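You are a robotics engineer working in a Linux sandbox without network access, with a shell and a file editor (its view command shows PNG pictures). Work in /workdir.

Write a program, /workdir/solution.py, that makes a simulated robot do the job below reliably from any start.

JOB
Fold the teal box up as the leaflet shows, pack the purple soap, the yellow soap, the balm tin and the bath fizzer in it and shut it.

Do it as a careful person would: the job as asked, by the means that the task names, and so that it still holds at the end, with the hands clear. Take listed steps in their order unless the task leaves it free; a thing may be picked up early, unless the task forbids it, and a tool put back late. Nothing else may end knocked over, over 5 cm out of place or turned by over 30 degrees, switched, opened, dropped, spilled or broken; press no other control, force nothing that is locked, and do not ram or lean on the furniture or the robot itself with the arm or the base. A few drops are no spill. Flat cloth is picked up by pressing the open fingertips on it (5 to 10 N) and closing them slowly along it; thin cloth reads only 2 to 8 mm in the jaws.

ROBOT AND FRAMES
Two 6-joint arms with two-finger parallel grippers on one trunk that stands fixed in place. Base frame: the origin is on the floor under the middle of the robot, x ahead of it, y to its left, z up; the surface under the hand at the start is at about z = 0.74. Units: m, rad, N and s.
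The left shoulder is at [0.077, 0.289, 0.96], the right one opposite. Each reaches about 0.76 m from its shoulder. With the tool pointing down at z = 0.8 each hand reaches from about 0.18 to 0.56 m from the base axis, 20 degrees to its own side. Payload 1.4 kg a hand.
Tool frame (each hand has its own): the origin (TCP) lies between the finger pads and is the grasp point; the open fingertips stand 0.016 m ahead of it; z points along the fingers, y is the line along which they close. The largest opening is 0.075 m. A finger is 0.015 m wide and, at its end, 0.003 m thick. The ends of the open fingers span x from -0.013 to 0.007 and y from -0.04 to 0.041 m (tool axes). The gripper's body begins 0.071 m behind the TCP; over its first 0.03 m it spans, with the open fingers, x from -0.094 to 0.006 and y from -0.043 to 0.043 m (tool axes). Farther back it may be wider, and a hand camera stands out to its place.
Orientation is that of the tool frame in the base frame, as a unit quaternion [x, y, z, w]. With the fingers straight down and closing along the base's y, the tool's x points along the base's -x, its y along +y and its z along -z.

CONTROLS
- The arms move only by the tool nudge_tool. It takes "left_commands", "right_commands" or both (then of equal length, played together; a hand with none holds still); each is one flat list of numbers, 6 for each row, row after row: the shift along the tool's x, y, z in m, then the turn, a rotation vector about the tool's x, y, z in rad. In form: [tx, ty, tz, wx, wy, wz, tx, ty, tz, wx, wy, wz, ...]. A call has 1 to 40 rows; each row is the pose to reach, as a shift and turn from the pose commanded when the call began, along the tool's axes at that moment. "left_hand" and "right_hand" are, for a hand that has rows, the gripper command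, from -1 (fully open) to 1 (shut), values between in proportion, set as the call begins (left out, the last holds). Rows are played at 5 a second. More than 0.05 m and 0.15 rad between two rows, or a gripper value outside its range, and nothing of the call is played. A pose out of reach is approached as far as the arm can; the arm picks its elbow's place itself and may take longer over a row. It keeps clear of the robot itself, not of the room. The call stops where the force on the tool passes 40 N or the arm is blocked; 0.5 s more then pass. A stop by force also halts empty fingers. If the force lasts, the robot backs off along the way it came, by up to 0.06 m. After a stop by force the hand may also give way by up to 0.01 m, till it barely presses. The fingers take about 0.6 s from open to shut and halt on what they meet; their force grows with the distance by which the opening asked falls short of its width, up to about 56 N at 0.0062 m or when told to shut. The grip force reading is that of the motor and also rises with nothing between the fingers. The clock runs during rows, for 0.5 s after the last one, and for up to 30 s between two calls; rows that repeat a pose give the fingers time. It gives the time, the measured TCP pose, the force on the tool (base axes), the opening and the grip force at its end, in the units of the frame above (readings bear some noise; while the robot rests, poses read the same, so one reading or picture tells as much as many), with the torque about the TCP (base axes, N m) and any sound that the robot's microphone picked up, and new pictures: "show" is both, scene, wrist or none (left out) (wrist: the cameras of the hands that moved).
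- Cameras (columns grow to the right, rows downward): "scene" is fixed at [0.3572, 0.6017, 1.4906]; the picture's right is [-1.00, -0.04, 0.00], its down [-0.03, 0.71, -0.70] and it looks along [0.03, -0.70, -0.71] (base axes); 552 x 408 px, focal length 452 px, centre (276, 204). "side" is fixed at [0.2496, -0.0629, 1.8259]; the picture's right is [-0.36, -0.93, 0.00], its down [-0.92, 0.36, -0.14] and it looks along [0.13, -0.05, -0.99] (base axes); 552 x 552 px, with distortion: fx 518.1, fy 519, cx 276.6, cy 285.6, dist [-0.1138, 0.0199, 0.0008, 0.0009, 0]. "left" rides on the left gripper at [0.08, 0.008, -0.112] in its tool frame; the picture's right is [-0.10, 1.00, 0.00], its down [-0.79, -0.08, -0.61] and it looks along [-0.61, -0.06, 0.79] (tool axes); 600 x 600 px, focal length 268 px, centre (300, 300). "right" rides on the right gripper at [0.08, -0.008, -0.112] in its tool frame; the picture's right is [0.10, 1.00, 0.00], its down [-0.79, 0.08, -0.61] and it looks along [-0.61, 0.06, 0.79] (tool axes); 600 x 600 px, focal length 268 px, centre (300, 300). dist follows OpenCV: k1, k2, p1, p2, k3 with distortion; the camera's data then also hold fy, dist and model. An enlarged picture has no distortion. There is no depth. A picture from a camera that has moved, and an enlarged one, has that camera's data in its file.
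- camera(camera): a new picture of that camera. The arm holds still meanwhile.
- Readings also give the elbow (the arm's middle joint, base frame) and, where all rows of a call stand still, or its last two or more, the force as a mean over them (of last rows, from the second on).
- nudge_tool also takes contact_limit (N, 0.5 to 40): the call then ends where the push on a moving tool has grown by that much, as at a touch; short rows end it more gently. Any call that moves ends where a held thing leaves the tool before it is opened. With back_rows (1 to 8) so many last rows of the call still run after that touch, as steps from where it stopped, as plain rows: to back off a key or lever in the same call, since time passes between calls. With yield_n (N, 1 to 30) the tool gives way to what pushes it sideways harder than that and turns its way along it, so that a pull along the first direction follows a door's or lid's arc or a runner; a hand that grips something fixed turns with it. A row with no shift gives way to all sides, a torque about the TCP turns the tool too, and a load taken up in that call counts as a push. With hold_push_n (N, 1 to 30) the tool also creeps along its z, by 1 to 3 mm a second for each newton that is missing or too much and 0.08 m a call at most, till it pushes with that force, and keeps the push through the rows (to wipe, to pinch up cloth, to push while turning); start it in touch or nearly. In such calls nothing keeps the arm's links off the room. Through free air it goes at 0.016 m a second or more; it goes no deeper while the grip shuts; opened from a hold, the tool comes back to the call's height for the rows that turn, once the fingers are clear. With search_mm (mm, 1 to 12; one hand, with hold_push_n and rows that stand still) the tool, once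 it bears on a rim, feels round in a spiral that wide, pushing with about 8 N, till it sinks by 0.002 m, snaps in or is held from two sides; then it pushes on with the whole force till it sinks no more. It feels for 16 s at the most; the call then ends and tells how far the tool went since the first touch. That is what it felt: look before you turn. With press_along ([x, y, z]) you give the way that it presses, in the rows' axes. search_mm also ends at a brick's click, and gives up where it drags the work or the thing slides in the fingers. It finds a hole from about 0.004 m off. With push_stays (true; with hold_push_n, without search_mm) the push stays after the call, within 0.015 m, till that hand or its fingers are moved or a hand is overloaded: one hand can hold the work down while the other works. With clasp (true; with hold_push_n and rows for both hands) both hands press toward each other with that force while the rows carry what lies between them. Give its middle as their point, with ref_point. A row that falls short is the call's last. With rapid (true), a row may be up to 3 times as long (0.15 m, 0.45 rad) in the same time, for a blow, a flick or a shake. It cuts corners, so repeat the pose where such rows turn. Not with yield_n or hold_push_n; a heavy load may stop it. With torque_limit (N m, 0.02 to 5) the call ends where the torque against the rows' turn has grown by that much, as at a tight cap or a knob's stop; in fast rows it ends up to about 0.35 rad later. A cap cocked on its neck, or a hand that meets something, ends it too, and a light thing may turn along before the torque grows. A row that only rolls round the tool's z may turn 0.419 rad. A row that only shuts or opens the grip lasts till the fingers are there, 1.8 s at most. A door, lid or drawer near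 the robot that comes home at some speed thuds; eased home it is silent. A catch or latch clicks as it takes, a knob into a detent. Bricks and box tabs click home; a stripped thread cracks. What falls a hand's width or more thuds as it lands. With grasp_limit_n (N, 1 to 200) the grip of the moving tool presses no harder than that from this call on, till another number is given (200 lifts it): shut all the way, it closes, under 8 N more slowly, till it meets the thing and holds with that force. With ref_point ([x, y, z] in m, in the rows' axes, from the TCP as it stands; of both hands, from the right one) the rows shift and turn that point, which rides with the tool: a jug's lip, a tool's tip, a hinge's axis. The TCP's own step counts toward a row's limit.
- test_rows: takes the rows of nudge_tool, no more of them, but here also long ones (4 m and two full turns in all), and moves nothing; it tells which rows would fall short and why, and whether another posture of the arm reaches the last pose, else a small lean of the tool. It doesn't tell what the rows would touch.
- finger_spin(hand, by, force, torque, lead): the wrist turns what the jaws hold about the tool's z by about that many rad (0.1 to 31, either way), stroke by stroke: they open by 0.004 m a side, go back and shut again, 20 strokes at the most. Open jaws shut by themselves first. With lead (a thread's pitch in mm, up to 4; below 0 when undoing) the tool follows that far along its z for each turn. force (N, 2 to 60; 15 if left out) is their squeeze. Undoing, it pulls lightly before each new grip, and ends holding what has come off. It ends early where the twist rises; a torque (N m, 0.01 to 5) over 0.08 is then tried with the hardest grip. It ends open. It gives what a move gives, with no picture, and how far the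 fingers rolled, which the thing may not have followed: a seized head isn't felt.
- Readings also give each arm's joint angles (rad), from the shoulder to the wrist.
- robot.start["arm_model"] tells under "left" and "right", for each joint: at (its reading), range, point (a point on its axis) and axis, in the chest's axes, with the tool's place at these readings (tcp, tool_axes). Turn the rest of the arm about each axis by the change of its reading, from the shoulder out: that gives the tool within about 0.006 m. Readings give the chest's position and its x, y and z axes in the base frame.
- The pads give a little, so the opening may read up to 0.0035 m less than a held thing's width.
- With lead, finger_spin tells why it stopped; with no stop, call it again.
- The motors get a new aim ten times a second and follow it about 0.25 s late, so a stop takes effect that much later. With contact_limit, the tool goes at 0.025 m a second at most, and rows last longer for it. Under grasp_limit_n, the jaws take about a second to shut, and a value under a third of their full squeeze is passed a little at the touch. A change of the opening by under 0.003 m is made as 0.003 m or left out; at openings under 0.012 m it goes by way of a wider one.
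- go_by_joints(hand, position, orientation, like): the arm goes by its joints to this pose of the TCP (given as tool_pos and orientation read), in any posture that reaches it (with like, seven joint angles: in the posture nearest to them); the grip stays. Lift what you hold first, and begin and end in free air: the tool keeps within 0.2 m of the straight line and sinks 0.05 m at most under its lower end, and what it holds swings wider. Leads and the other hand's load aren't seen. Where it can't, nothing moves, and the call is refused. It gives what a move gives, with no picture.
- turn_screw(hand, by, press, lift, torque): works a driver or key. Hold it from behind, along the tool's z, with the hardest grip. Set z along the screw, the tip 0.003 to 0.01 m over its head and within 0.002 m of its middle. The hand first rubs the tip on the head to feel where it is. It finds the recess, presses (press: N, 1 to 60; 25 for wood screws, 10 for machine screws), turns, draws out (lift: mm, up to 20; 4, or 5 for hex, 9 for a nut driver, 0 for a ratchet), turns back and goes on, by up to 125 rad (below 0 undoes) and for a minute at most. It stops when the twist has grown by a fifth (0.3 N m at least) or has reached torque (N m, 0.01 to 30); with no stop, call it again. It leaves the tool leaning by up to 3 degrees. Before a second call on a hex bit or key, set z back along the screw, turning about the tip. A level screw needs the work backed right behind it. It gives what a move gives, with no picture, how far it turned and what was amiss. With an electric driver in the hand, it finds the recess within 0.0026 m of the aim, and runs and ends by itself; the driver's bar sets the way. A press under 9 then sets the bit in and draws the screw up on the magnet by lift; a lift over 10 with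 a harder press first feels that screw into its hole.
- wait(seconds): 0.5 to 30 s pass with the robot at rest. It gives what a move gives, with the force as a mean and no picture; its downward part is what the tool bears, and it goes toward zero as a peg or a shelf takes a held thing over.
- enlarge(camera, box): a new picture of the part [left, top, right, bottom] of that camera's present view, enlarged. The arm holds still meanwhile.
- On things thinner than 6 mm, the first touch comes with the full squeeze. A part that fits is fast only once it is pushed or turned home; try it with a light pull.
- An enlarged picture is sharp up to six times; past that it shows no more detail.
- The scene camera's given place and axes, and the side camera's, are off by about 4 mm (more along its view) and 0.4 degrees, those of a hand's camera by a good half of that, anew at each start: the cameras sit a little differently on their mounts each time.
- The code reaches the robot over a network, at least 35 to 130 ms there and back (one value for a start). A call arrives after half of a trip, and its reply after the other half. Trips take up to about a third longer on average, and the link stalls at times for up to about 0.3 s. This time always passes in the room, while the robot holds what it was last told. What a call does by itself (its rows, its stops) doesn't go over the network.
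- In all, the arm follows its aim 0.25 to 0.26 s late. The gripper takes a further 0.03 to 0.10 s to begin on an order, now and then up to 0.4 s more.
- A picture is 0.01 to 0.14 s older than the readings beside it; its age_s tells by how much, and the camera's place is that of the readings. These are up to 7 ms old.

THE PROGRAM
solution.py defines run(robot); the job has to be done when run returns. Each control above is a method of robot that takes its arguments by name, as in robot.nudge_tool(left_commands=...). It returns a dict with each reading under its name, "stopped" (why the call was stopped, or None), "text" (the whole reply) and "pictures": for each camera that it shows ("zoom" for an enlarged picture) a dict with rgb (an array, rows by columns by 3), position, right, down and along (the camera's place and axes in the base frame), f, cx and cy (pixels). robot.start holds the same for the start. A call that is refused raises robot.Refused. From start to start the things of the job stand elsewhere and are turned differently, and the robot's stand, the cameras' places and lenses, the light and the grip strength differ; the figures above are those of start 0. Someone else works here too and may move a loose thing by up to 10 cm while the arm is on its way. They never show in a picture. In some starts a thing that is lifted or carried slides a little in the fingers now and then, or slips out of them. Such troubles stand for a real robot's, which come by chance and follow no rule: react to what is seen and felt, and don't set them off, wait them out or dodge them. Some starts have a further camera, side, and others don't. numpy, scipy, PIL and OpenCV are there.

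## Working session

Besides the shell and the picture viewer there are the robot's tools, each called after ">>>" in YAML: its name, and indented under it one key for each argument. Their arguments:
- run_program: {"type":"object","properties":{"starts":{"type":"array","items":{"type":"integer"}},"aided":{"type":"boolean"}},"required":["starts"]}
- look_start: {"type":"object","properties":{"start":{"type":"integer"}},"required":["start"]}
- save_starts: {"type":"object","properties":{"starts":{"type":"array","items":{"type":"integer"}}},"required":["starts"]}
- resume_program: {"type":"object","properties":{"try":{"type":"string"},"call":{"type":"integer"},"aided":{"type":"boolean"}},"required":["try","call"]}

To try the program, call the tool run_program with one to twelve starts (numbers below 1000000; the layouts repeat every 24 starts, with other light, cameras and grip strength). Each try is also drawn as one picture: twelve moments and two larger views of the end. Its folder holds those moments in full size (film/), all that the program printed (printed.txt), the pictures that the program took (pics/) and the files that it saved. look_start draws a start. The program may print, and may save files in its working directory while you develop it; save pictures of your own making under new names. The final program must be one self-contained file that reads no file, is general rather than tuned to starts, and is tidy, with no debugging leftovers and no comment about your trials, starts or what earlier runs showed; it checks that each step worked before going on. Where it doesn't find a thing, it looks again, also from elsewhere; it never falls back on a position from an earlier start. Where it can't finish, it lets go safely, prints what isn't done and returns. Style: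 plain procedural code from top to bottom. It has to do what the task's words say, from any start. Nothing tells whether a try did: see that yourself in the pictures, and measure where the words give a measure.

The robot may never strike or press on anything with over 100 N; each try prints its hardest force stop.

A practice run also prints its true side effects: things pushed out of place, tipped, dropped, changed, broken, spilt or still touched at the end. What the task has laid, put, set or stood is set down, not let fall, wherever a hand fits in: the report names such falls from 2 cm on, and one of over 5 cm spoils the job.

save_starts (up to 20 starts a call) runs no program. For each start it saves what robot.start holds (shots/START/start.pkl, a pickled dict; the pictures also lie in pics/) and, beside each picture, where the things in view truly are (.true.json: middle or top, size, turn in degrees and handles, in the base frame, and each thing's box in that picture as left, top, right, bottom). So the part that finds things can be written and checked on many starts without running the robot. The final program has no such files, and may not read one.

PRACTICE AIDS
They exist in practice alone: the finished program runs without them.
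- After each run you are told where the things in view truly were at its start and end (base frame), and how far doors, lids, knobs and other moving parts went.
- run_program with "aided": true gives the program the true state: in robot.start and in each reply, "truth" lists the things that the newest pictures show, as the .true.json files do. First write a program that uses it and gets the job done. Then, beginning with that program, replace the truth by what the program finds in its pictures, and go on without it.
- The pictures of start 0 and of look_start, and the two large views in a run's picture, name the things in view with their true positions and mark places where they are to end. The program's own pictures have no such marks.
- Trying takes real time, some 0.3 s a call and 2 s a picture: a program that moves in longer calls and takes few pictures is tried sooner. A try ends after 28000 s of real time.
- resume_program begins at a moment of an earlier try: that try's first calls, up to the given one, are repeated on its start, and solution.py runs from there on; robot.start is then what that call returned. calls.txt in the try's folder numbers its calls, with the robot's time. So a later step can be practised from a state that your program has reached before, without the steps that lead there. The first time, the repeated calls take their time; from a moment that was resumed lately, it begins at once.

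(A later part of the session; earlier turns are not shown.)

```bash
cd /workdir; ls; wc -l src/*; cat src/d_fold.py
```

```text
__pycache__
dev
pics
runs
shots
solution.py
src
start0
  262 src/a_arm.py
  322 src/b_see.py
   79 src/bb_things.py
  207 src/c_box.py
  281 src/d_fold.py
  144 src/e_carry.py
  169 src/f_lid.py
   50 src/g_run.py
 1514 total


# ---------------------------------------------------------------- folding a flap

def crease(h, name, width, along, camera):
    """Break the crease of a flap that lies flat.

    One fingertip holds the card down inside the crease, the other is squeezed on the flap's edge and rolls it up."""
    def astride(gap, roll, height=0.0, force=(0, 0), share=0.0):
        span = gap + 0.004
        place = [width - 0.068, HALF + height] + share * polar(span, roll)
        return at_hinge(h, hinge(name, along), camera, -roll, place, (share - 0.5) * span, force)

    move({OTHER[h]: aside(OTHER[h]), h: pose(Rz(camera - 180) @ DOWN, home(h)[:3, 3] + [0.06, 0, -0.04])}, by_joints=True)
    move({h: astride(OPEN, -2, 0.06)}, by_joints=True)
    look(h)
    move({h: astride(OPEN, -2, 0.008)}, step=0.02)
    settle({h: astride(OPEN, -2, 0.008)})
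    move({h: [astride(OPEN, -2, 0, (0, -n), 0.5) for n in (0, 8, 22)]}, step=0.01, linger=1)
    move({h: astride(0.066, -2, 0, (0, -22), 0.5)}, {h: 0.035}, linger=4, grasp_limit_n=16)
    LOG('squeezed', name, jaws(h), in_hinge(h, hinge(name, along), jaws(h) / 2))
    for roll in np.linspace(2, 530 * width, 4):
        if jaws(h) < 0.045:
            raise Failed(f'the finger slid off the {name}')
        move({h: astride(jaws(h), roll, 0, (-2, -24))}, step=0.006)
    LOG('rolled', name, jaws(h), TRUE(h, name))
    move({h: astride(0.064, 10, 0, (0, -8))}, step=0.012)
    move({h: astride(0.07, 2, 0.002)}, {h: OPEN}, step=0.012, grasp_limit_n=200)
    move({h: astride(OPEN, -2, 0.06)})
    S.folds[name] = 15
    look(h, name)
    LOG('creased', name, S.folds[name], TRUE(h, name))
    if S.folds[name] < 7:
        raise Failed(f'the {name} could not be creased')


def fold_over(h, name, width, along, camera, hold, far, seconds):
    """Take a creased flap up by its edge, fold it to `far` degrees and keep it there; it springs back to over half."""
    g, F, low, gap = OTHER[h], hinge(name, along), 0.62 * width, 0.026

    def finger(y, z, force=(0, 0)):
        return at_hinge(h, F, camera, 14, (y, z), gap / 2, force)

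    def on_edge(angle):
        return finger(*polar(width, angle) - [0, 0.008])

    def on_face(angle):
        return finger(*polar(low, angle) + polar(HALF, angle - 90))

    move({h: finger(width + 0.01, 0.06), g: pin(g, hold, 0.07)}, {h: gap, g: SHUT}, by_joints=True)
    move({h: [finger(width + 0.01, 0.012), finger(width + 0.008, 0)], g: [pin(g, hold, 0.012), pin(g, hold)]}, step=0.018)
    move({h: finger(width + 0.008, 0, (0, -6)), g: pin(g, hold, 0, 26)}, step=0.012, linger=1)
    felt_table = np.clip(in_hinge(h, F, gap / 2)[1] + HALF, -0.005, 0.005)
    F = shifted(F, [0, 0, felt_table])
    move({h: [finger(width + 0.006, 0), finger(width - 0.002, 0, (-3, 0))]}, step=0.01, linger=1)
    LOG('at edge', name, round(1000 * felt_table, 1), in_hinge(h, F, gap / 2) - [width, 0], felt(h).round(1), TRUE(h, name))
    move({h: finger(width - 0.005, 0.006, (-4, 1))}, step=0.008)
    push_along(h, [on_edge(a) for a in (42, 56, 70, 84)], 13)
    push_along(h, [on_face(a) for a in np.linspace(100, far, 1 + int(np.ceil((far - 100) / 16)))], 13)
    LOG('far', TRUE(h, name), in_hinge(h, F, 0.013), felt(h).round(1), felt(g).round(1))
    pause(seconds)
    S.folds[name] = 0.57 * far
    clear = polar(width, S.folds[name])[0] + 0.012
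    move({h: [on_face(a) for a in np.linspace(far, S.folds[name], 4)[1:]] + [finger(clear, low), finger(clear, 0.06)],
          g: [pin(g, hold, 0, 26)] * 3 + [pin(g, hold), pin(g, hold, 0.05)]}, step=0.02)
    seen = locate(take_views(), [name])
    LOG('set', name, seen, S.folds[name], S.place, TRUE(h, name))
    if not seen:
        find_box(name)


# ---------------------------------------------------------------- the sides and their ears

def on_base(h):
    """Where a hand holds the base down, out of the other hand's way."""
    return own_side(h, spot(0, 0.058, Rx(-22) @ DOWN))


def crease_side(h):
    name = h + ' side'
    place_box(FLAT_PLACE, 0.02, name)
    if S.folds[name] < 7:
        crease('left', name, 0.043, -0.02 if h == 'left' else 0.03, 180)


def fold_side(h):
    name = h + ' side'
    place_box(FLAT_PLACE, 0.035, name)
    fold_over(h, name, 0.043, 0, 180, on_base(OTHER[h]), 142, 8)
    if S.folds[name] < 68:
        raise Failed(f'the {name} does not stay up')


def ear_pose(h, end, angle, force=0.0, clear=0.0, height=0.0):
    """The shut fingertips low against the outer face of an ear at this angle; `end` is -1 in front and 1 behind."""
    c, s = cos_sin(angle)
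    out, inward = np.array([end * c, -s, 0]), np.array([-end * s, -c, 0])
    place = [end * 0.0733, 0.0925, 0.012 + height] + 0.037 * out - (HALF + 0.005 + clear) * inward
    roll = np.interp(angle, [0, 60], [-122, -135]) if end < 0 else 20
    R = Rx(-np.interp(angle, [30, 110], [28, 14])) @ Rz(roll) @ DOWN
    B = box_frame()
    return pressing(h, B @ own_side(h, pose(R, place - R @ TIP)), B[:3, :3] @ (force * inward * [1, SIGN[h], 1]))


def fold_ears(h):
    """Push a side's ears in, far enough for them to stay across the box."""
    g, ears = OTHER[h], {1: h + ' back ear', -1: h + ' front ear'}
    place_box(FLAT_PLACE, 0.035, h + ' side', *ears.values())
    hold = on_base(g)
    move({g: pin(g, hold, 0.07)}, {g: SHUT, h: SHUT}, by_joints=True)
    move({g: [pin(g, hold, 0.015), pin(g, hold), pin(g, hold, 0, 15)]}, step=0.015)
    for end in [end for end, name in ears.items() if S.folds[name] < 72]:
        move({h: ear_pose(h, end, 0, 0, 0.02, 0.06)}, by_joints=True)
        move({h: ear_pose(h, end, 0, 0, 0.02)}, step=0.02)
        move({h: [ear_pose(h, end, angle, np.interp(angle, [0, 25, 55], [1, 2.5, 1]))
                  for angle in (0, 12, 25, 40, 55, 70, 85, 100, 115, 130 if end > 0 else 145)]}, step=0.016)
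        pause(4)
        move({h: [ear_pose(h, end, angle, 0, 0.003) for angle in (115, 95, 75)]
              + [ear_pose(h, end, 65, 0, 0.008, 0.06)]}, step=0.02)
        S.folds[ears[end]] = 85
    move({g: [pin(g, hold), pin(g, hold, 0.07)]}, step=0.02)
    find_box(h + ' side', *ears.values())
    ALL('ears')
    if min(S.folds[name] for name in ears.values()) < 65:
        raise Failed(f'the {h} ears do not stay in')


# ---------------------------------------------------------------- the front wall

BEHIND_FRONT = spot(0.0315, 0.012, TURNED @ Rx(-28) @ DOWN)  # where the left hand holds the base of the turned box


def front(lean, place, outward=0.0, force=(0, 0)):
    """The right hand's aim at the front crease of the turned box."""
    return at_hinge('right', hinge('front'), 180, lean, place, outward, force)


def crease_front():
    """Hold the front wall down and tip the box up over it until the crease between them gives."""
    place_box(TURNED_PLACE, 0.013, 'left side', 'right side', 'front')
    if S.folds['front'] > 7:
        return
    F, hold = hinge('front'), spot(-0.0915, 0.008, TURNED @ Rx(30) @ DOWN)
    move({'right': pin('right', hold, 0.07)}, {'right': SHUT}, by_joints=True)
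    grip_wall('left', on_wall('left', 'left side', 0.04, 90, 90 - S.folds['left side']), 14)
    move({'right': [pin('right', hold, 0.012), pin('right', hold), pin('right', hold, 0, 18)]}, step=0.015)
    grip = aimed('left')

    def tipped(angle, force=0):
        G = F @ pose(Rx(-angle), 0) @ np.linalg.inv(F)
        upright = pose(Ry(0.85 * angle * np.sign(F[:3, 0] @ grip[:3, 1])), 0)
        return pressing('left', G @ grip @ upright, force * G[:3, 2])

    move({'left': [tipped(a, n) for a, n in ((10, 1.5), (20, 3), (28, 3.5), (36, 3))]}, step=0.012)
    pause(2)
    LOG('tipped', TRUE('right', 'front wall'))
    move({'left': [tipped(a) for a in (30, 20, 12)]}, step=0.015)
    move({'left': [tipped(a) for a in (9, 6, 3, 0)],
          'right': [pin('right', hold, 0, 3)] + [pin('right', hold, z) for z in (0.004, 0.01, 0.07)]}, step=0.015)
    let_go('left')
    S.folds['front'] = 10
    find_box('front')
    if S.folds['front'] < 6:
        raise Failed('the front wall could not be creased')


def crease_top():
    """Lift the front flap, grip it down to the wall's top and bend it there by lowering the wall again."""
    place_box(TURNED_PLACE, 0.025, 'front', 'top')
    if S.folds['top'] > 14:
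        return
    gap = 0.04

    def at_top(angle, lean, lift=0.0):
        return front(lean, polar(0.044, angle), force=polar(lift, angle + 90))

    move({'right': front(35, (0.106, 0.05), gap / 2), 'left': pin('left', BEHIND_FRONT, 0.07)},
         {'right': gap, 'left': SHUT}, by_joints=True)
    move({'right': [front(35, (0.104, 0.012), gap / 2), front(35, (0.102, 0.001), gap / 2)],
          'left': [pin('left', BEHIND_FRONT, 0.012), pin('left', BEHIND_FRONT)]}, step=0.018)
    move({'right': front(35, (0.084, 0.001), gap / 2, (-1, 0)), 'left': pin('left', BEHIND_FRONT, 0, 18)}, step=0.012)
    move({'right': [front(35, polar(r, a), gap / 2, polar(2, a + 90)) for r, a in ((0.072, 10), (0.058, 28), (0.046, 48))]},
         step=0.014)
    move({'right': at_top(55, 35, 2)}, {'right': 0.016}, step=0.008)
    move({}, {'right': SHUT}, linger=3, grasp_limit_n=50)
    LOG('gripped', jaws('right'), TRUE('right', *FRONT), in_hinge('right', hinge('front')))
    if jaws('right') < 0.001:
        raise Failed('the front flap is not between the fingers')
    move({'right': [at_top(55, lean, lift) for lean, lift in ((22, -1), (10, -3), (0, -4), (-8, -3))]}, step=0.014, linger=2)
    LOG('bent', TRUE('right', *FRONT))
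    move({'right': [at_top(42, -10, -2), at_top(26, -12, -3), at_top(12, -14, -4), at_top(5, -15, -6)]}, step=0.01)
    pause(4)
    LOG('bent', TRUE('right', *FRONT))
    move({'right': [at_top(20, -8), at_top(40, -10, 1), at_top(60, -13, 3), at_top(30, 10)]}, step=0.012)
    move({}, {'right': gap}, linger=2, grasp_limit_n=200)
    move({'right': front(10, (0.05, 0.1)), 'left': [pin('left', BEHIND_FRONT), pin('left', BEHIND_FRONT, 0.07)]}, step=0.025)
    S.folds.update(front=20, top=50)
    find_box('front', 'top')
    ALL('top')
    if S.folds['front'] + S.folds['top'] < 45:
        raise Failed('the top of the front wall could not be creased')


def leading(gap, lean, place, force=(0, 0)):
    """The right hand's aim with its inner fingertip at this place."""
    return front(lean, place, -gap / 2 - 0.002, force)


def roll_front():
    """With the inner finger, push the front wall up, its flap over the ears and the inner wall down behind them.

    The flap takes the ears along as it presses the sides upright; easing off lets them spring back to the wall."""
    gap = 0.05
    move({'right': leading(gap, 10, (0.075, 0.09)), 'left': pin('left', BEHIND_FRONT, 0.07)},
         {'right': gap, 'left': SHUT}, by_joints=True)
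    move({'right': [leading(gap, 10, (0.07, z)) for z in (0.06, 0.035, 0.022)],
          'left': [pin('left', BEHIND_FRONT, 0.012), pin('left', BEHIND_FRONT), pin('left', BEHIND_FRONT, 0, 18)]}, step=0.015)
    move({'right': [leading(gap, 10, polar(0.045, angle), polar(n, angle + 90))
                    for angle, n in ((28, 0), (45, 2), (62, 3), (80, 3.5))]}, step=0.012)
    TELL('up')
    push_along('right', [leading(gap, 10, place) for place in ((-0.004, 0.05), (-0.016, 0.054), (-0.028, 0.052))], 6, 0.008)
    TELL('over')
    move({'right': [leading(gap, 5, (-0.029, 0.047), (0, -7)), leading(gap, 0, (-0.029, 0.041), (0, -10))]}, step=0.006, linger=1)
    TELL('flat')
    for ease in (0.044, 0.047, 0.05, 0.05):
        if in_hinge('right', hinge('front'))[1] < 0.03:
            break
        move({'right': leading(gap, 0, (-0.029, ease), (-1, -0.5))}, step=0.008, linger=3)
        TELL('eased')
        move({'right': [leading(gap, 0, (-0.03, z), (0, -n)) for z, n in ((0.04, 8), (0.036, 15))]}, step=0.006, linger=2)
        TELL('bent')
    push_along('right', [leading(gap, 0, (-0.032, z)) for z in (0.02, 0.012)], 12, 0.006)
    TELL('down')
    if in_hinge('right', hinge('front'))[1] > 0.024:
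        raise Failed('the inner wall does not go down')


def seat_front():
    """Pinch the inner wall upright and slide it down until its tabs click into their slots."""
    S.clicks = 0
    move({}, {'right': SHUT}, linger=5, grasp_limit_n=50)
    TELL('pinched')
    if jaws('right') < 0.006:
        raise Failed('the inner wall is not between the fingers')
    for squeeze in (10, 18, 30):
        middle, low = in_hinge('right', hinge('front'))
        move({'right': front(0, (middle, low))}, step=0.012)
        move({}, {'right': 0.016}, linger=1, grasp_limit_n=200)
        move({'right': front(0, (middle, 0.02))}, step=0.012, linger=1)
        move({}, {'right': SHUT}, linger=5, grasp_limit_n=squeeze)
        move({'right': [front(0, (middle, 0.02), force=(0, -n)) for n in (10, 15, 19)]}, step=0.004, linger=1)
        TELL(('seat', squeeze))
        if S.clicks:
            return
    raise Failed('the tabs did not click home')


def press_front():
    """Press the latched wall home from above."""
    middle, low = in_hinge('right', hinge('front'))
    move({'right': front(0, (middle, low))}, step=0.012)
    move({}, {'right': 0.022}, linger=1, grasp_limit_n=200)
    move({'right': front(0, (middle, 0.056))}, step=0.02)
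    move({}, {'right': SHUT}, linger=2)
    settle({'right': front(0, (middle - 0.001, 0.054))})
    move({'right': [front(0, (middle - 0.001, 0.044), force=(0, -n)) for n in (0, 8, 16, 24)]}, step=0.008, linger=2)
    TELL('pressed')
    move({'right': [front(0, (middle - 0.001, 0.047)), front(0, (middle, 0.1))]}, step=0.02)


def lock_front():
    place_box(TURNED_PLACE, 0.025, 'front', 'top', 'inner')
    S.folds.update(front=50, top=52, inner=25)
    roll_front()
    seat_front()
    press_front()
    move({'left': [pin('left', BEHIND_FRONT), pin('left', BEHIND_FRONT, 0.09)]}, step=0.02)
    S.folds.update({name: 90 for h in HANDS for name in ('front', 'top', 'inner', h + ' side', h + ' front ear')})
    find_box('front')
    if S.folds['front'] < 78:
        raise Failed('the front wall does not stay up')
```

```bash
cd /workdir; cat src/a_arm.py; cat dev/m.sh dev/l.sh dev/full.sh; ls dev
```

```text
"""Fold the teal mailer box as its leaflet shows, pack the four things in it and shut it."""
from types import SimpleNamespace

import cv2
import numpy as np
from scipy.spatial.transform import Rotation

S = SimpleNamespace()  # what is known of the robot, the box and the things to pack
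HANDS = ('left', 'right')
SIGN = {'left': 1, 'right': -1}
OTHER = {'left': 'right', 'right': 'left'}
TABLE = 0.74


class Failed(Exception):
    """A step could not be done."""


# ---------------------------------------------------------------- poses

def pose(R, p):
    M = np.eye(4)
    M[:3, :3], M[:3, 3] = R, p
    return M


def turn(v):
    return Rotation.from_rotvec(v).as_matrix()


def rotvec(R):
    return Rotation.from_matrix(R).as_rotvec()


def Rx(deg):
    return turn([np.radians(deg), 0, 0])


def Ry(deg):
    return turn([0, np.radians(deg), 0])


def Rz(deg):
    return turn([0, 0, np.radians(deg)])


def apply(M, p):
    return np.asarray(p, float) @ M[:3, :3].T + M[:3, 3]


def between(A, B, t):
    R = A[:3, :3] @ turn(t * rotvec(A[:3, :3].T @ B[:3, :3]))
    return pose(R, A[:3, 3] + t * (B[:3, 3] - A[:3, 3]))


def shifted(M, d):
    return pose(M[:3, :3], M[:3, 3] + d)


def cos_sin(deg):
    return np.cos(np.radians(deg)), np.sin(np.radians(deg))


def polar(radius, deg):
    return radius * np.array(cos_sin(deg))


DOWN = np.diag([-1.0, 1.0, -1.0])
TIP = np.array([0.0, 0.0, 0.016])  # between the fingertips, in the tool frame


# ---------------------------------------------------------------- arms

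UPPER, FORE, BEND, WRIST = 0.264, 0.25224, 0.24017, 0.074
FLANGE = np.array([0.044, 0.0, 0.1663])
JOINT_LOW = np.array([-2.57, -1.52, BEND + 0.15, -1.52, 0.05, -2.045])
JOINT_HIGH = np.array([3.0, 2.04, 3.04, 1.52, 3.09, 2.045])
STIFFNESS = np.array([75.0, 75.0, 75.0, 11.0, 11.0, 10.0])  # N m / rad
DRAG = np.radians([0.33, 0.70, 0.62, 0.45, 0.38, 0.52])  # how far friction leaves a joint behind its aim
PLAY = np.radians([0.18, 0.05, 0.0, 0.08, 0.08, 0.09])  # how far a link stays behind its motor


def fk(h, q):
    s = SIGN[h]
    A = turn([0, 0, -s * q[0]])
    angles = np.array([q[1], q[1] + q[2] - BEND, q[1] + q[2] + q[3]])
    links = np.array([UPPER, FORE, WRIST])
    R = A @ turn([0, angles[2], 0]) @ turn([-s * (q[4] - np.pi / 2), 0, 0]) @ turn([0, 0, -s * q[5]])
    return pose(R, A @ [0.02 + links @ np.sin(angles), 0, links @ np.cos(angles)] + [0.06, 0.3 * s, 0.96] + R @ FLANGE)


def ik(h, M):
    s = SIGN[h]
    p = apply(M, -FLANGE) - [0.06, 0.3 * s, 0.96]
    yaw = np.arctan2(p[1], p[0])
    R = turn([0, 0, -yaw]) @ M[:3, :3]
    pitch = np.arctan2(R[0, 2], R[2, 2]) % (2 * np.pi)
    lean = np.arcsin(np.clip(R[1, 2], -1, 1))
    u, w = np.hypot(p[0], p[1]) - 0.02 - WRIST * np.sin(pitch), p[2] - WRIST * np.cos(pitch)
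    elbow = np.arccos(np.clip((u * u + w * w - UPPER ** 2 - FORE ** 2) / (2 * UPPER * FORE), -1, 1))
    shoulder = np.arctan2(u, w) - np.arctan2(FORE * np.sin(elbow), UPPER + FORE * np.cos(elbow))
    x = (turn([0, pitch, 0]) @ turn([-lean, 0, 0])).T @ R[:, 0]
    return np.array([-s * yaw, shoulder, elbow + BEND, pitch - shoulder - elbow - BEND,
                     np.pi / 2 + s * lean, -s * np.arctan2(x[1], x[0])])


def reach_margin(h, M):
    """Degrees left to the nearest joint limit or to the stretched arm."""
    q = ik(h, M)
    return np.degrees(min((q - JOINT_LOW).min(), (JOINT_HIGH - q).min()))


def jacobian(h, q, point):
    here = apply(fk(h, q), point)
    return np.array([(apply(fk(h, q + d), point) - here) / 1e-5 for d in 1e-5 * np.eye(6)]).T


def reading(h):
    return pose(Rotation.from_quat(S.reply[h + '_orientation']).as_matrix(), S.reply[h + '_tool_pos'])


def link_joints(h):
    return ik(h, reading(h)) - PLAY * S.way[h]


def true_pose(h, q, calibration):
    return shifted(fk(h, q + calibration[:6]), calibration[6:9])


def where(h):
    return true_pose(h, link_joints(h), S.calibration[h])


def joints_for(h, M):
    return ik(h, shifted(M, -S.calibration[h][6:9])) - S.calibration[h][:6]


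def aimed(h):
    return true_pose(h, S.aim[h], S.calibration[h])


def pressing(h, M, force, point=TIP):
    """The pose to aim at so that the soft arm, held up at M, presses with this force."""
    q = ik(h, M)
    return fk(h, q + jacobian(h, q, point).T @ np.asarray(force, float) / STIFFNESS)


def felt(h, point=TIP):
    """The force that the hand exerts, from how far the joints are from their aim."""
    q = link_joints(h)
    weight = 1 / np.array([0.5, 1, 1, 0.12, 0.12, 0.1])
    torque = STIFFNESS * (S.aim[h] - q)
    return np.linalg.lstsq(jacobian(h, q, point).T * weight[:, None], torque * weight, rcond=None)[0]


def take_stock(h):
    """Take the arm's commanded pose to be the measured one."""
    S.command[h] = reading(h)
    S.aim[h] = ik(h, S.command[h])
    S.way[h] = np.zeros(6)


def begin(robot):
    S.robot, S.reply, S.clicks, S.things = robot, robot.start, 0, {}
    S.command, S.aim, S.way, S.adrift = {}, {}, {}, set()
    S.calibration = {h: np.zeros(15) for h in HANDS}
    for h in HANDS:
        take_stock(h)


def order(control, **arguments):
    """Call one of the robot's controls, keep its readings and count the clicks that it heard."""
    try:
        S.reply = control(**arguments)
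    except S.robot.Refused as refusal:
        raise Failed(f'a move was refused: {refusal}') from None
    S.clicks += S.reply['text'].count('click')


def row_count(A, B, step):
    d = np.linalg.inv(A) @ B
    return max(1, int(np.ceil(max(np.linalg.norm(d[:3, 3]), 0.33 * np.linalg.norm(rotvec(d[:3, :3]))) / step - 1e-6)))


def play_rows(rows, gap, options):
    """Play rows of joint angles, leading each joint by its friction."""
    commands = [{h: S.command[h] for h in rows}]
    for row in zip(*rows.values()):
        last, goal = commands[-1], {}
        for h, q in zip(rows, row):
            S.way[h] = np.clip(S.way[h] + np.clip(3 * (q - S.aim[h]) / DRAG, -1, 1), -1, 1)
            S.aim[h] = q
            goal[h] = fk(h, np.clip(q + S.way[h] * (DRAG + PLAY), JOINT_LOW, JOINT_HIGH))
        count = max(row_count(last[h], goal[h], 0.047) for h in rows)
        commands += [{h: between(last[h], goal[h], (i + 1) / count) for h in rows} for i in range(count)]
    for first in range(1, len(commands), 40):
        call = {h + '_hand': float(np.clip(1 - 2 * gap[h] / 0.075, -1, 1)) for h in gap}
        for h in rows:
            steps = [np.linalg.inv(S.command[h]) @ row[h] for row in commands[first:first + 40]]
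            call[h + '_commands'] = [float(x) for M in steps for x in (*M[:3, 3], *rotvec(M[:3, :3]))]
        order(S.robot.nudge_tool, **call, **options)
        S.command.update(commands[first:first + 40][-1])
        if S.reply['stopped'] or 'out of reach' in S.reply['text']:
            for h in rows:
                take_stock(h)
                S.adrift.add(h)
            raise Failed('a move was cut short')


def move(paths, gap=None, step=0.033, by_joints=False, linger=0, **options):
    """Take the hands through their poses together, at `step` metres a row; `gap` sets the jaws."""
    gap = gap or {}
    paths = {h: p if isinstance(p, list) else [p] for h, p in paths.items()}
    paths.update({h: [aimed(h)] for h in gap if h not in paths})
    rows = {h: [] for h in paths}
    last = {h: aimed(h) for h in paths}
    for i in range(max(len(p) for p in paths.values())):
        goal = {h: p[min(i, len(p) - 1)] for h, p in paths.items()}
        count = max(row_count(last[h], goal[h], step) for h in paths)
        for h in paths:
            a, b = joints_for(h, last[h]), joints_for(h, goal[h])
            for t in np.arange(1, count + 1) / count:
                rows[h].append(a + t * (b - a) if by_joints else joints_for(h, between(last[h], goal[h], t)))
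        last = goal
    play_rows({h: r + r[-1:] * linger for h, r in rows.items()}, gap, options)


def settle(goals, within=0.0015):
    """Bring hands that are in free air right to their poses."""
    for _ in range(2):
        off = [h for h, M in goals.items() if np.linalg.norm(apply(where(h), TIP) - apply(M, TIP)) > within]
        if not off:
            return
        rows = {}
        for h in off:
            error = joints_for(h, goals[h]) - link_joints(h)
            rows[h] = [S.aim[h] + np.where(error * S.way[h] > 0, error, 0.5 * error)] * 2
        play_rows(rows, {}, {})


def push_along(h, path, most, step=0.012):
    """Take a hand through its poses one by one, each time leading it by the resistance that it feels."""
    for M in path:
        force = felt(h)
        move({h: pressing(h, M, force * min(1, most / (np.linalg.norm(force) + 1e-6)))}, step=step)


def regain(h):
    """After a move was cut short, give the hand a commanded pose that is known again."""
    M = fk(h, S.aim[h])
    order(S.robot.go_by_joints, hand=h, position=M[:3, 3].tolist(),
          orientation=Rotation.from_matrix(M[:3, :3]).as_quat().tolist())
    S.command[h], S.way[h] = M, np.zeros(6)
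    S.adrift.discard(h)


def pause(seconds):
    order(S.robot.wait, seconds=seconds)


def jaws(h):
    return S.reply[h + '_grip_width']
#!/bin/bash
# m.sh  (main on stdin)
cat > /workdir/dev/main.py; cat /workdir/src/*.py /workdir/dev/harness.py /workdir/dev/main.py > /workdir/solution.py; python3 -m py_compile /workdir/solution.py && python3 -m pyflakes /workdir/solution.py 2>/dev/null | grep undefined
#!/bin/bash
n=$(ls -d /workdir/runs/* | tail -1 | xargs basename | cut -d_ -f1)
for d in /workdir/runs/${n}_*; do echo "## $d"; cat $d/log.txt; done
#!/bin/bash
/workdir/dev/m.sh <<'EOT'
def main(robot):
    START(robot)
    _run_stages()
def _run_stages():
    clear_table(); fold_tray(); pack_things(); shut_lid(); ALL('end'); LOG('DONE')
EOT
true
b.sh
cal.pkl
d_fold_iron.bak
e1.py
e10.py
e2.py
e3.py
e4.py
e5.py
e6.py
e7.py
e8.py
e9.py
final.py
flakes.py
full.sh
geo.py
harness.py
l.sh
lib0.py
lk.py
m.sh
main.py
s.sh
sheet.py
t1.py
t10.py
t2.py
t3.py
t4.py
t5.py
t6.py
t7.py
t8.py
t9.py
vis0.py
```

```bash
cd /workdir; cat src/c_box.py src/g_run.py; cat dev/harness.py
```

```text
# ---------------------------------------------------------------- looking round and backing off

OPEN, SHUT = 0.075, 0.0


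def own_side(h, M):
    """A pose given for the left hand, mirrored if the hand is the right one."""
    flip = np.diag([1.0, SIGN[h], 1.0, 1.0])
    return flip @ M @ flip


def home(h):
    return own_side(h, pose(DOWN, [0.30, 0.14, 0.95]))


def aside(h):
    return own_side(h, pose(DOWN, [0.30, 0.25, 0.95]))


def go_home(hands=HANDS):
    move({h: home(h) for h in hands}, {h: OPEN for h in hands}, by_joints=True, grasp_limit_n=200)
    for h in S.adrift & set(hands):
        regain(h)


def rise(hands, height):
    """Lift the fingertips straight up to a height above the table."""
    move({h: shifted(aimed(h), [0, 0, max(0.0, TABLE + height - apply(aimed(h), TIP)[2])]) for h in hands})


def back_off():
    """Let go of whatever is held and take both hands up and home."""
    for _ in range(3):
        try:
            move({}, {h: min(OPEN, jaws(h) + 0.014) for h in HANDS}, linger=2, grasp_limit_n=200)
            rise(HANDS, 0.1)
            return go_home()
        except Failed:
            pass


def persist(step, *args, tries=4):
    """Do a step; where it fails, back off and try again."""
    for left in range(tries - 1, -1, -1):
        try:
            return step(*args)
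        except Failed as failure:
            LOG('!!FAILED', step.__name__, [a for a in args if isinstance(a, str)], failure)
            if not left:
                raise
            back_off()


def views_from(R, place):
    """Pictures from both hands, the left one at this pose and the right one opposite."""
    move({h: own_side(h, pose(R, place)) for h in HANDS}, {h: OPEN for h in HANDS}, by_joints=True, linger=1)
    return take_views()


def find_blank():
    """Look at the flat box in postures like those of the work, calibrate on it and note the things in view."""
    S.balance = {}
    views = [view for R, place in (
        (DOWN, (0.30, 0.14, 0.95)), (DOWN, (0.27, 0.13, 0.86)), (DOWN, (0.42, 0.13, 0.86)),
        (Rz(-90) @ DOWN, (0.38, 0.16, 0.86)), (Rx(-40) @ Rz(-90) @ DOWN, (0.40, 0.15, 0.86)),
        (Rx(-45) @ DOWN, (0.36, 0.15, 0.84)), (Ry(-30) @ DOWN, (0.38, 0.13, 0.93)),
        (Rz(25) @ DOWN, (0.31, 0.14, 0.88))) for view in views_from(R, place)]
    if not calibrate(views):
        raise Failed('the flat box was not found')
    S.things = spot_things(views)


def find_box(*hinges):
    """Measure the box and these hinges from above, and from elsewhere if it isn't seen there."""
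    for R, place in ((DOWN, (0.30, 0.14, 0.95)), (Rz(-50) @ DOWN, (0.33, 0.22, 0.95)),
                     (Ry(-25) @ DOWN, (0.34, 0.18, 0.97))):
        if locate(views_from(R, place), hinges):
            LOG('found', S.place, {k: round(S.folds[k]) for k in hinges})
            return
    raise Failed('the box was not found')


def look(h, *hinges):
    """Measure the box from where a hand hovers, and make sure that it still lies where the hand expects it."""
    place = S.place
    if not locate(take_views([h]), hinges):
        raise Failed('the box was lost from sight')
    if np.linalg.norm((S.place - place) * [1, 1, 0.15]) > 0.025:
        raise Failed('the box has been moved')


# ---------------------------------------------------------------- hands on the box

def spot(x, y, R):
    """A place on the flat card for the shut fingertips, with the hand's orientation, in the box frame."""
    return pose(R, [x, y, HALF + 0.0015] - R @ TIP)


def pin(h, place, height=0.0, force=0.0):
    """The aim for a hand above such a place, or pressing on it."""
    return pressing(h, shifted(box_frame() @ place, [0, 0, height]), [0, 0, -force])


def hinge(name, along=0.0):
    """A crease's frame: x along it, y toward the flat flap's edge, z out of the inner face of its parent."""
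    p = PANELS[name]
    axes = np.c_[p.axis, np.cross([0, 0, 1], p.axis), [0, 0, 1]]
    return panel_poses(S.place, S.folds)[p.parent] @ pose(axes, p.point + along * p.axis)


def at_hinge(h, F, camera, lean, place, outward=0.0, force=(0, 0)):
    """The aim for a hand that closes across the crease F, leans outward and has its camera toward `camera` degrees.

    The point this far outward from between the fingertips is put at `place`, (y, z) in F, and presses with `force`."""
    flip = 1 if F[:2, 0] @ cos_sin(camera) < 0 else -1
    R = Rx(-lean) @ Rz(90 - 90 * flip) @ DOWN
    point = TIP + [0, flip * outward, 0]
    return pressing(h, F @ pose(R, [0, *place] - R @ point), F[:3, :3] @ [0, *force], point)


def in_hinge(h, F, outward=0.0):
    """Where the point this far outward from between the fingertips is, as (y, z) in F."""
    M = np.linalg.inv(F) @ where(h)
    return apply(M, TIP + [0, np.sign(M[1, 1]) * outward, 0])[1:]


def on_wall(h, name, along, camera, lean):
    """The fingers round a flap that stands up."""
    return at_hinge(h, hinge(name, along), camera, lean, polar(0.019, S.folds[name]))


def grip_wall(h, M, force):
    """Come down to this pose round a flap and grip it."""
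    move({h: shifted(M, [0, 0, 0.06])}, {h: 0.034}, by_joints=True)
    move({h: M}, step=0.02)
    move({}, {h: SHUT}, linger=4, grasp_limit_n=force)
    LOG('gripped', jaws(h))
    if not 0.001 < jaws(h) < 0.014:
        raise Failed('the card is not between the fingers')


def let_go(h):
    move({}, {h: 0.034}, linger=1, grasp_limit_n=200)
    rise([h], 0.085)


# ---------------------------------------------------------------- placing the box

FLAT_PLACE = np.array([0.41, 0.06, 0.0])  # the front toward the robot
TURNED_PLACE = np.array([0.375, -0.055, np.pi / 2])  # the front to the right, the lid to the left
TURNED = Rz(-90)  # from the base's axes to those of the turned box
CAMERA, BODY = np.array([0.1, 0.0, -0.112]), np.array([-0.094, 0.0, -0.09])  # the hand's outermost points


def slide_blank(goal):
    """Press on the flat blank with both hands and slide it."""
    start = S.place
    spots = {h: [0.04, 0, HALF + 0.001] + turn([0, 0, -start[2] / 2]) @ [0, 0.085 * SIGN[h], 0] for h in HANDS}

    def on_blank(h, place, height, force=0, drag=0):
        R = own_side(h, pose(Rx(-15) @ Rz(-30) @ DOWN, 0))[:3, :3]
        tip = apply(box_frame(place), spots[h] + [0, 0, height])
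        return pressing(h, pose(R, tip - R @ TIP), drag * np.clip(felt(h), -4, 4) * [1, 1, 0] - [0, 0, force])

    move({h: on_blank(h, start, 0.06) for h in HANDS}, {h: SHUT for h in HANDS}, by_joints=True)
    move({h: [on_blank(h, start, 0.01), on_blank(h, start, 0), on_blank(h, start, 0, 5)] for h in HANDS}, step=0.012)
    for t in (0.15, 0.35, 0.55, 0.78, 1, 1):
        move({h: on_blank(h, start + (goal - start) * [t * t, t, t], 0, 5, 1) for h in HANDS}, step=0.012)
    move({h: [on_blank(h, goal, 0.002), on_blank(h, goal, 0.06)] for h in HANDS})
    S.place = goal


def drag_box(goal, walls):
    """Take the box by the handiest of these walls and drag it."""
    shifts = [box_frame(S.place + t * (goal - S.place)) @ np.linalg.inv(box_frame()) for t in np.linspace(0, 1, 7)]

    def ease(h, M):
        return min(reach_margin(h, M), reach_margin(h, shifted(M, [0, 0, 0.06])), 60 + 500 * SIGN[h] * M[1, 3],
                   1000 * (apply(M, [CAMERA, BODY])[:, 0].min() - 0.17))

    grips = [(h, on_wall(h, name, 0, np.degrees(S.place[2]) + camera, lean)) for h in HANDS for name in walls
             for camera in ((90, 270) if name == 'front' else (0, 180)) for lean in (0, -8)]
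    h, grip = max(grips, key=lambda g: min(ease(g[0], T @ g[1]) for T in shifts))
    LOG('drag', h, grip[:3, 3], min(ease(h, T @ grip) for T in shifts))
    move({OTHER[h]: aside(OTHER[h])}, by_joints=True)
    grip_wall(h, grip, 15)
    move({h: [T @ grip for T in shifts]}, step=0.02, linger=1)
    push_along(h, [shifts[-1] @ grip], 2)
    S.place = goal
    let_go(h)


def place_box(goal, slack, *hinges, about=0.0):
    """Measure the box and these hinges; bring it to the goal if it is off by more than the slack at x = `about`."""
    for _ in range(4):
        find_box(*hinges)
        off = apply(box_frame() - box_frame(goal), [about, 0, 0]) + [0, 0, 0.15 * (S.place - goal)[2]]
        if np.linalg.norm(off) < slack:
            return
        walls = [name for name in ('left side', 'right side') if S.folds[name] > 45]
        if walls:
            drag_box(goal, ['front'] if S.folds['inner'] > 80 else walls)
        else:
            slide_blank(goal)
    raise Failed('the box could not be brought into reach')


# ---------------------------------------------------------------- the job

def clear_table():
    persist(find_blank)
    for name in sorted(THINGS, key=lambda n: -abs(S.things.get(n, [0, 1])[1])):
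        persist(park, name, tries=8)
    CHECK('cleared')


def fold_tray():
    for step in (crease_side, fold_side, fold_ears):
        for h in HANDS:
            persist(step, h)
        CHECK(step.__name__)
    for step in (crease_front, crease_top, lock_front):
        persist(step)
        CHECK(step.__name__)


def pack_things():
    for name in sorted(THINGS, key=lambda n: abs(S.things[n][1])):
        persist(pack, name, tries=8)
    S.things = {}
    CHECK('packed')


def shut_lid():
    for name in LID_FLAPS:
        persist(crease_flap, name)
        persist(fold_flap, name)
    CHECK('flaps')
    persist(crease_back)
    CHECK('back')
    persist(shut_box)


def run(robot):
    begin(robot)
    stages = {'making room': clear_table, 'folding the box up': fold_tray, 'packing the things': pack_things,
              'shutting the box': shut_lid}
    for done, stage in enumerate(stages.values()):
        try:
            stage()
        except Failed as failure:
            back_off()
            print(f'Stopped because {failure}. Not done: {", ".join(list(stages)[done:])}.')
            return
    print('The box is folded, packed and shut.')


import pickle, os, traceback
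np.set_printoptions(precision=4, suppress=True, linewidth=200)
def LOG(*a):
    with open('log.txt','a') as f: print('%.0f'%S.reply['t'],*[round(float(x),3) if isinstance(x,(float,np.floating)) else x for x in a],file=f)
class Spy:
    def __init__(s,r,n=0): s.r=r; s.n=n; s.start=r.start; s.Refused=r.Refused; s.truth={}; s.take(r.start)
    def take(s,r):
        if 'truth' in r: s.fresh={('tuck' if 'flap' in t['name'] else t['name'].replace('teal box ','').replace('teal ','').replace('lid wing','wing')):t for t in r['truth']}; s.truth.update(s.fresh)
    def __getattr__(s,k):
        def f(**kw):
            r=getattr(s.r,k)(**kw); s.n+=1; s.take(r)
            if k in('nudge_tool','wait'):
                if r['stopped'] or 'out of reach' in r['text']:
                    LOG('!!STOP',s.n,r['stopped'],[l[-110:] for l in r['text'].split('\n') if 'reach' in l]); S.stops=getattr(S,'stops',0)+1
                    if S.stops>getattr(S,'max_stops',8): raise RuntimeError('stops')
                for l in r['text'].split('\n'):
                    if any(w in l.lower() for w in('sound','click','thud','crack','heard')): LOG('!!',l[:150])
            return r
        return f
def TRUE(cam,*names):
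    if not S.robot.truth: return None
    S.robot.camera(camera=cam); f=S.robot.fresh
    return ' '.join('%s=%s'%(''.join(w[0] for w in n.split()) if ' ' in n else n,f[n].get('now',f[n].get('centre')) if n in f else '?') for n in names)
def ALL(tag=''):
    if not S.robot.truth: return
    t={}
    for c in ('left','right','scene'): S.robot.camera(camera=c); t.update(S.robot.fresh)
    LOG(tag,' '.join('%s=%s'%(''.join(w[0] for w in n.split()) if ' ' in n else n,v['now']) for n,v in sorted(t.items()) if 'now' in v and abs(v['now'])>0.5),[t['box'][k] for k in('centre','yaw','tilt')] if 'box' in t else '')
def SNAP(tag,cams=('scene',),half=90,at=(0,0,0.04)):
    for c in cams:
        if c in HANDS: im=S.robot.camera(camera=c)['pictures'][c]['rgb']
        else:
            p=S.robot.start['pictures'].get(c) or S.fixed.get(c)
            if p is None: continue
            d=apply(box_frame(),at)-p['position']; z=d@p['along']; u,v=p['cx']+p['f']*(d@p['right'])/z,p['cy']+p['f']*(d@p['down'])/z
            im=S.robot.enlarge(camera=c,box=[int(max(0,u-half)),int(max(0,v-half*.74)),int(min(552,u+half)),int(min(408 if c=='scene' else 552,v+half*.74))])['pictures']['zoom']['rgb']
        S.snaps=getattr(S,'snaps',0)+1
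        cv2.imwrite('snap%02d_%s_%s.png'%(S.snaps,tag,c[:2]),im[...,::-1])
def CHECK(name):
    pickle.dump(({k:v for k,v in vars(S).items() if k not in('robot','reply','snaps')},S.robot.n,S.robot.truth),open('ck_'+name+'.pkl','wb')); LOG('== checkpoint',name,'call',S.robot.n)
def START(robot,ck=None):
    begin(Spy(robot)); S.fixed={c:{k:v for k,v in p.items() if k!='rgb'} for c,p in robot.start['pictures'].items()}
    if ck:
        d,n,t=pickle.load(open('/workdir/runs/'+ck+'.pkl','rb')); vars(S).update(d); S.robot.n=n; S.robot.truth={**t,**S.robot.truth}
_run = run
def run(robot):
    try: main(robot)
    except Exception: LOG(traceback.format_exc()[-900:])
def ZOOM(h,tag,point,half=30):
    p=S.robot.camera(camera=h)['pictures'][h]; d=apply(reading(h),point)-p['position']; z=d@p['along']; u,v=p['cx']+p['f']*(d@p['right'])/z,p['cy']+p['f']*(d@p['down'])/z
    im=S.robot.enlarge(camera=h,box=[int(u-half),int(v-half),int(u+half),int(v+half)])['pictures']['zoom']['rgb']
    S.snaps=getattr(S,'snaps',0)+1; cv2.imwrite('snap%02d_%s.png'%(S.snaps,tag),im[...,::-1])
_play = play_rows
def play_rows(rows, gap, options):
    for h, r in rows.items():
        q = np.array(r); over = np.maximum(JOINT_LOW - q, q - JOINT_HIGH).max(0)
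        if over.max() > -0.02: LOG('!!LIMIT', h, 'joint', int(over.argmax()) + 1, round(float(np.degrees(over.max())), 1), 'call', S.robot.n + 1, traceback.extract_stack()[-3].name)
    _play(rows, gap, options)
_locate = locate
def locate(views, hinges=()):
    import copy
    before = copy.deepcopy({k: v for k, v in vars(S).items() if k not in ('robot', 'reply')})
    raw = copy.deepcopy(views)
    ok = _locate(views, hinges)
    a = agreement(views) if ok else 0
    if not ok or a < 0.975 or sum(v.matches for v in views) < 80:
        LOG('!!LOOK', ok, a, [v.matches for v in views], 'call', S.robot.n)
        if not ok: pickle.dump((before, raw, hinges), open('look%d.pkl' % S.robot.n, 'wb'))
    return ok

FRONT = ('front wall', 'wall top', 'inner wall')
LID = ('back wall', 'lid', 'tuck', 'left wing', 'right wing')
def TELL(tag):
    LOG(tag, jaws('right'), TRUE('right', *FRONT, 'left side', 'right side', 'left front ear', 'right front ear'), in_hinge('right', hinge('front'), -jaws('right') / 2 - 0.002), felt('right').round(1))
def TELL_LID(tag):
    LOG(tag, TRUE('left', 'back wall', 'lid', 'tuck'), in_hinge('right', hinge('front'), 0.017), felt('right').round(1))
```

```bash
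cd /workdir; for s in 2 5 8 9; do echo "#### $s"; grep -n "checkpoint" runs/091_start$s/log.txt | tr '\n' ';'; echo; awk '/ck_crease_top/{f=1} f{print} /!!|ck_lock_front/{if(f)n++; if(n>=1)exit}' runs/091_start$s/log.txt | cut -c1-220; done
```

```text
#### 2
13:106 == checkpoint cleared call 72;25:172 == checkpoint crease_side call 126;34:236 == checkpoint fold_side call 172;41:334 == checkpoint fold_ears call 216;49:391 == checkpoint crease_front call 245;56:427 == checkpoint crease_top call 269;
#### 5
14:135 == checkpoint cleared call 94;27:210 == checkpoint crease_side call 158;36:271 == checkpoint fold_side call 204;43:365 == checkpoint fold_ears call 248;51:419 == checkpoint crease_front call 277;58:454 == checkpoint crease_top call 301;
#### 8
13:115 == checkpoint cleared call 73;24:176 == checkpoint crease_side call 123;33:241 == checkpoint fold_side call 169;40:338 == checkpoint fold_ears call 213;48:394 == checkpoint crease_front call 242;55:431 == checkpoint crease_top call 266;81:552 == checkpoint lock_front call 353;98:648 == checkpoint packed call 413;132:896 == checkpoint flaps call 588;138:930 == checkpoint back call 609;
#### 9
13:116 == checkpoint cleared call 72;26:195 == checkpoint crease_side call 139;35:258 == checkpoint fold_side call 185;42:354 == checkpoint fold_ears call 229;50:410 == checkpoint crease_front call 258;57:445 == checkpoint crease_top call 282;71:508 == checkpoint lock_front call 329;88:599 == checkpoint packed call 389;121:823 == checkpoint flaps call 551;127:857 == checkpoint back call 572;
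```

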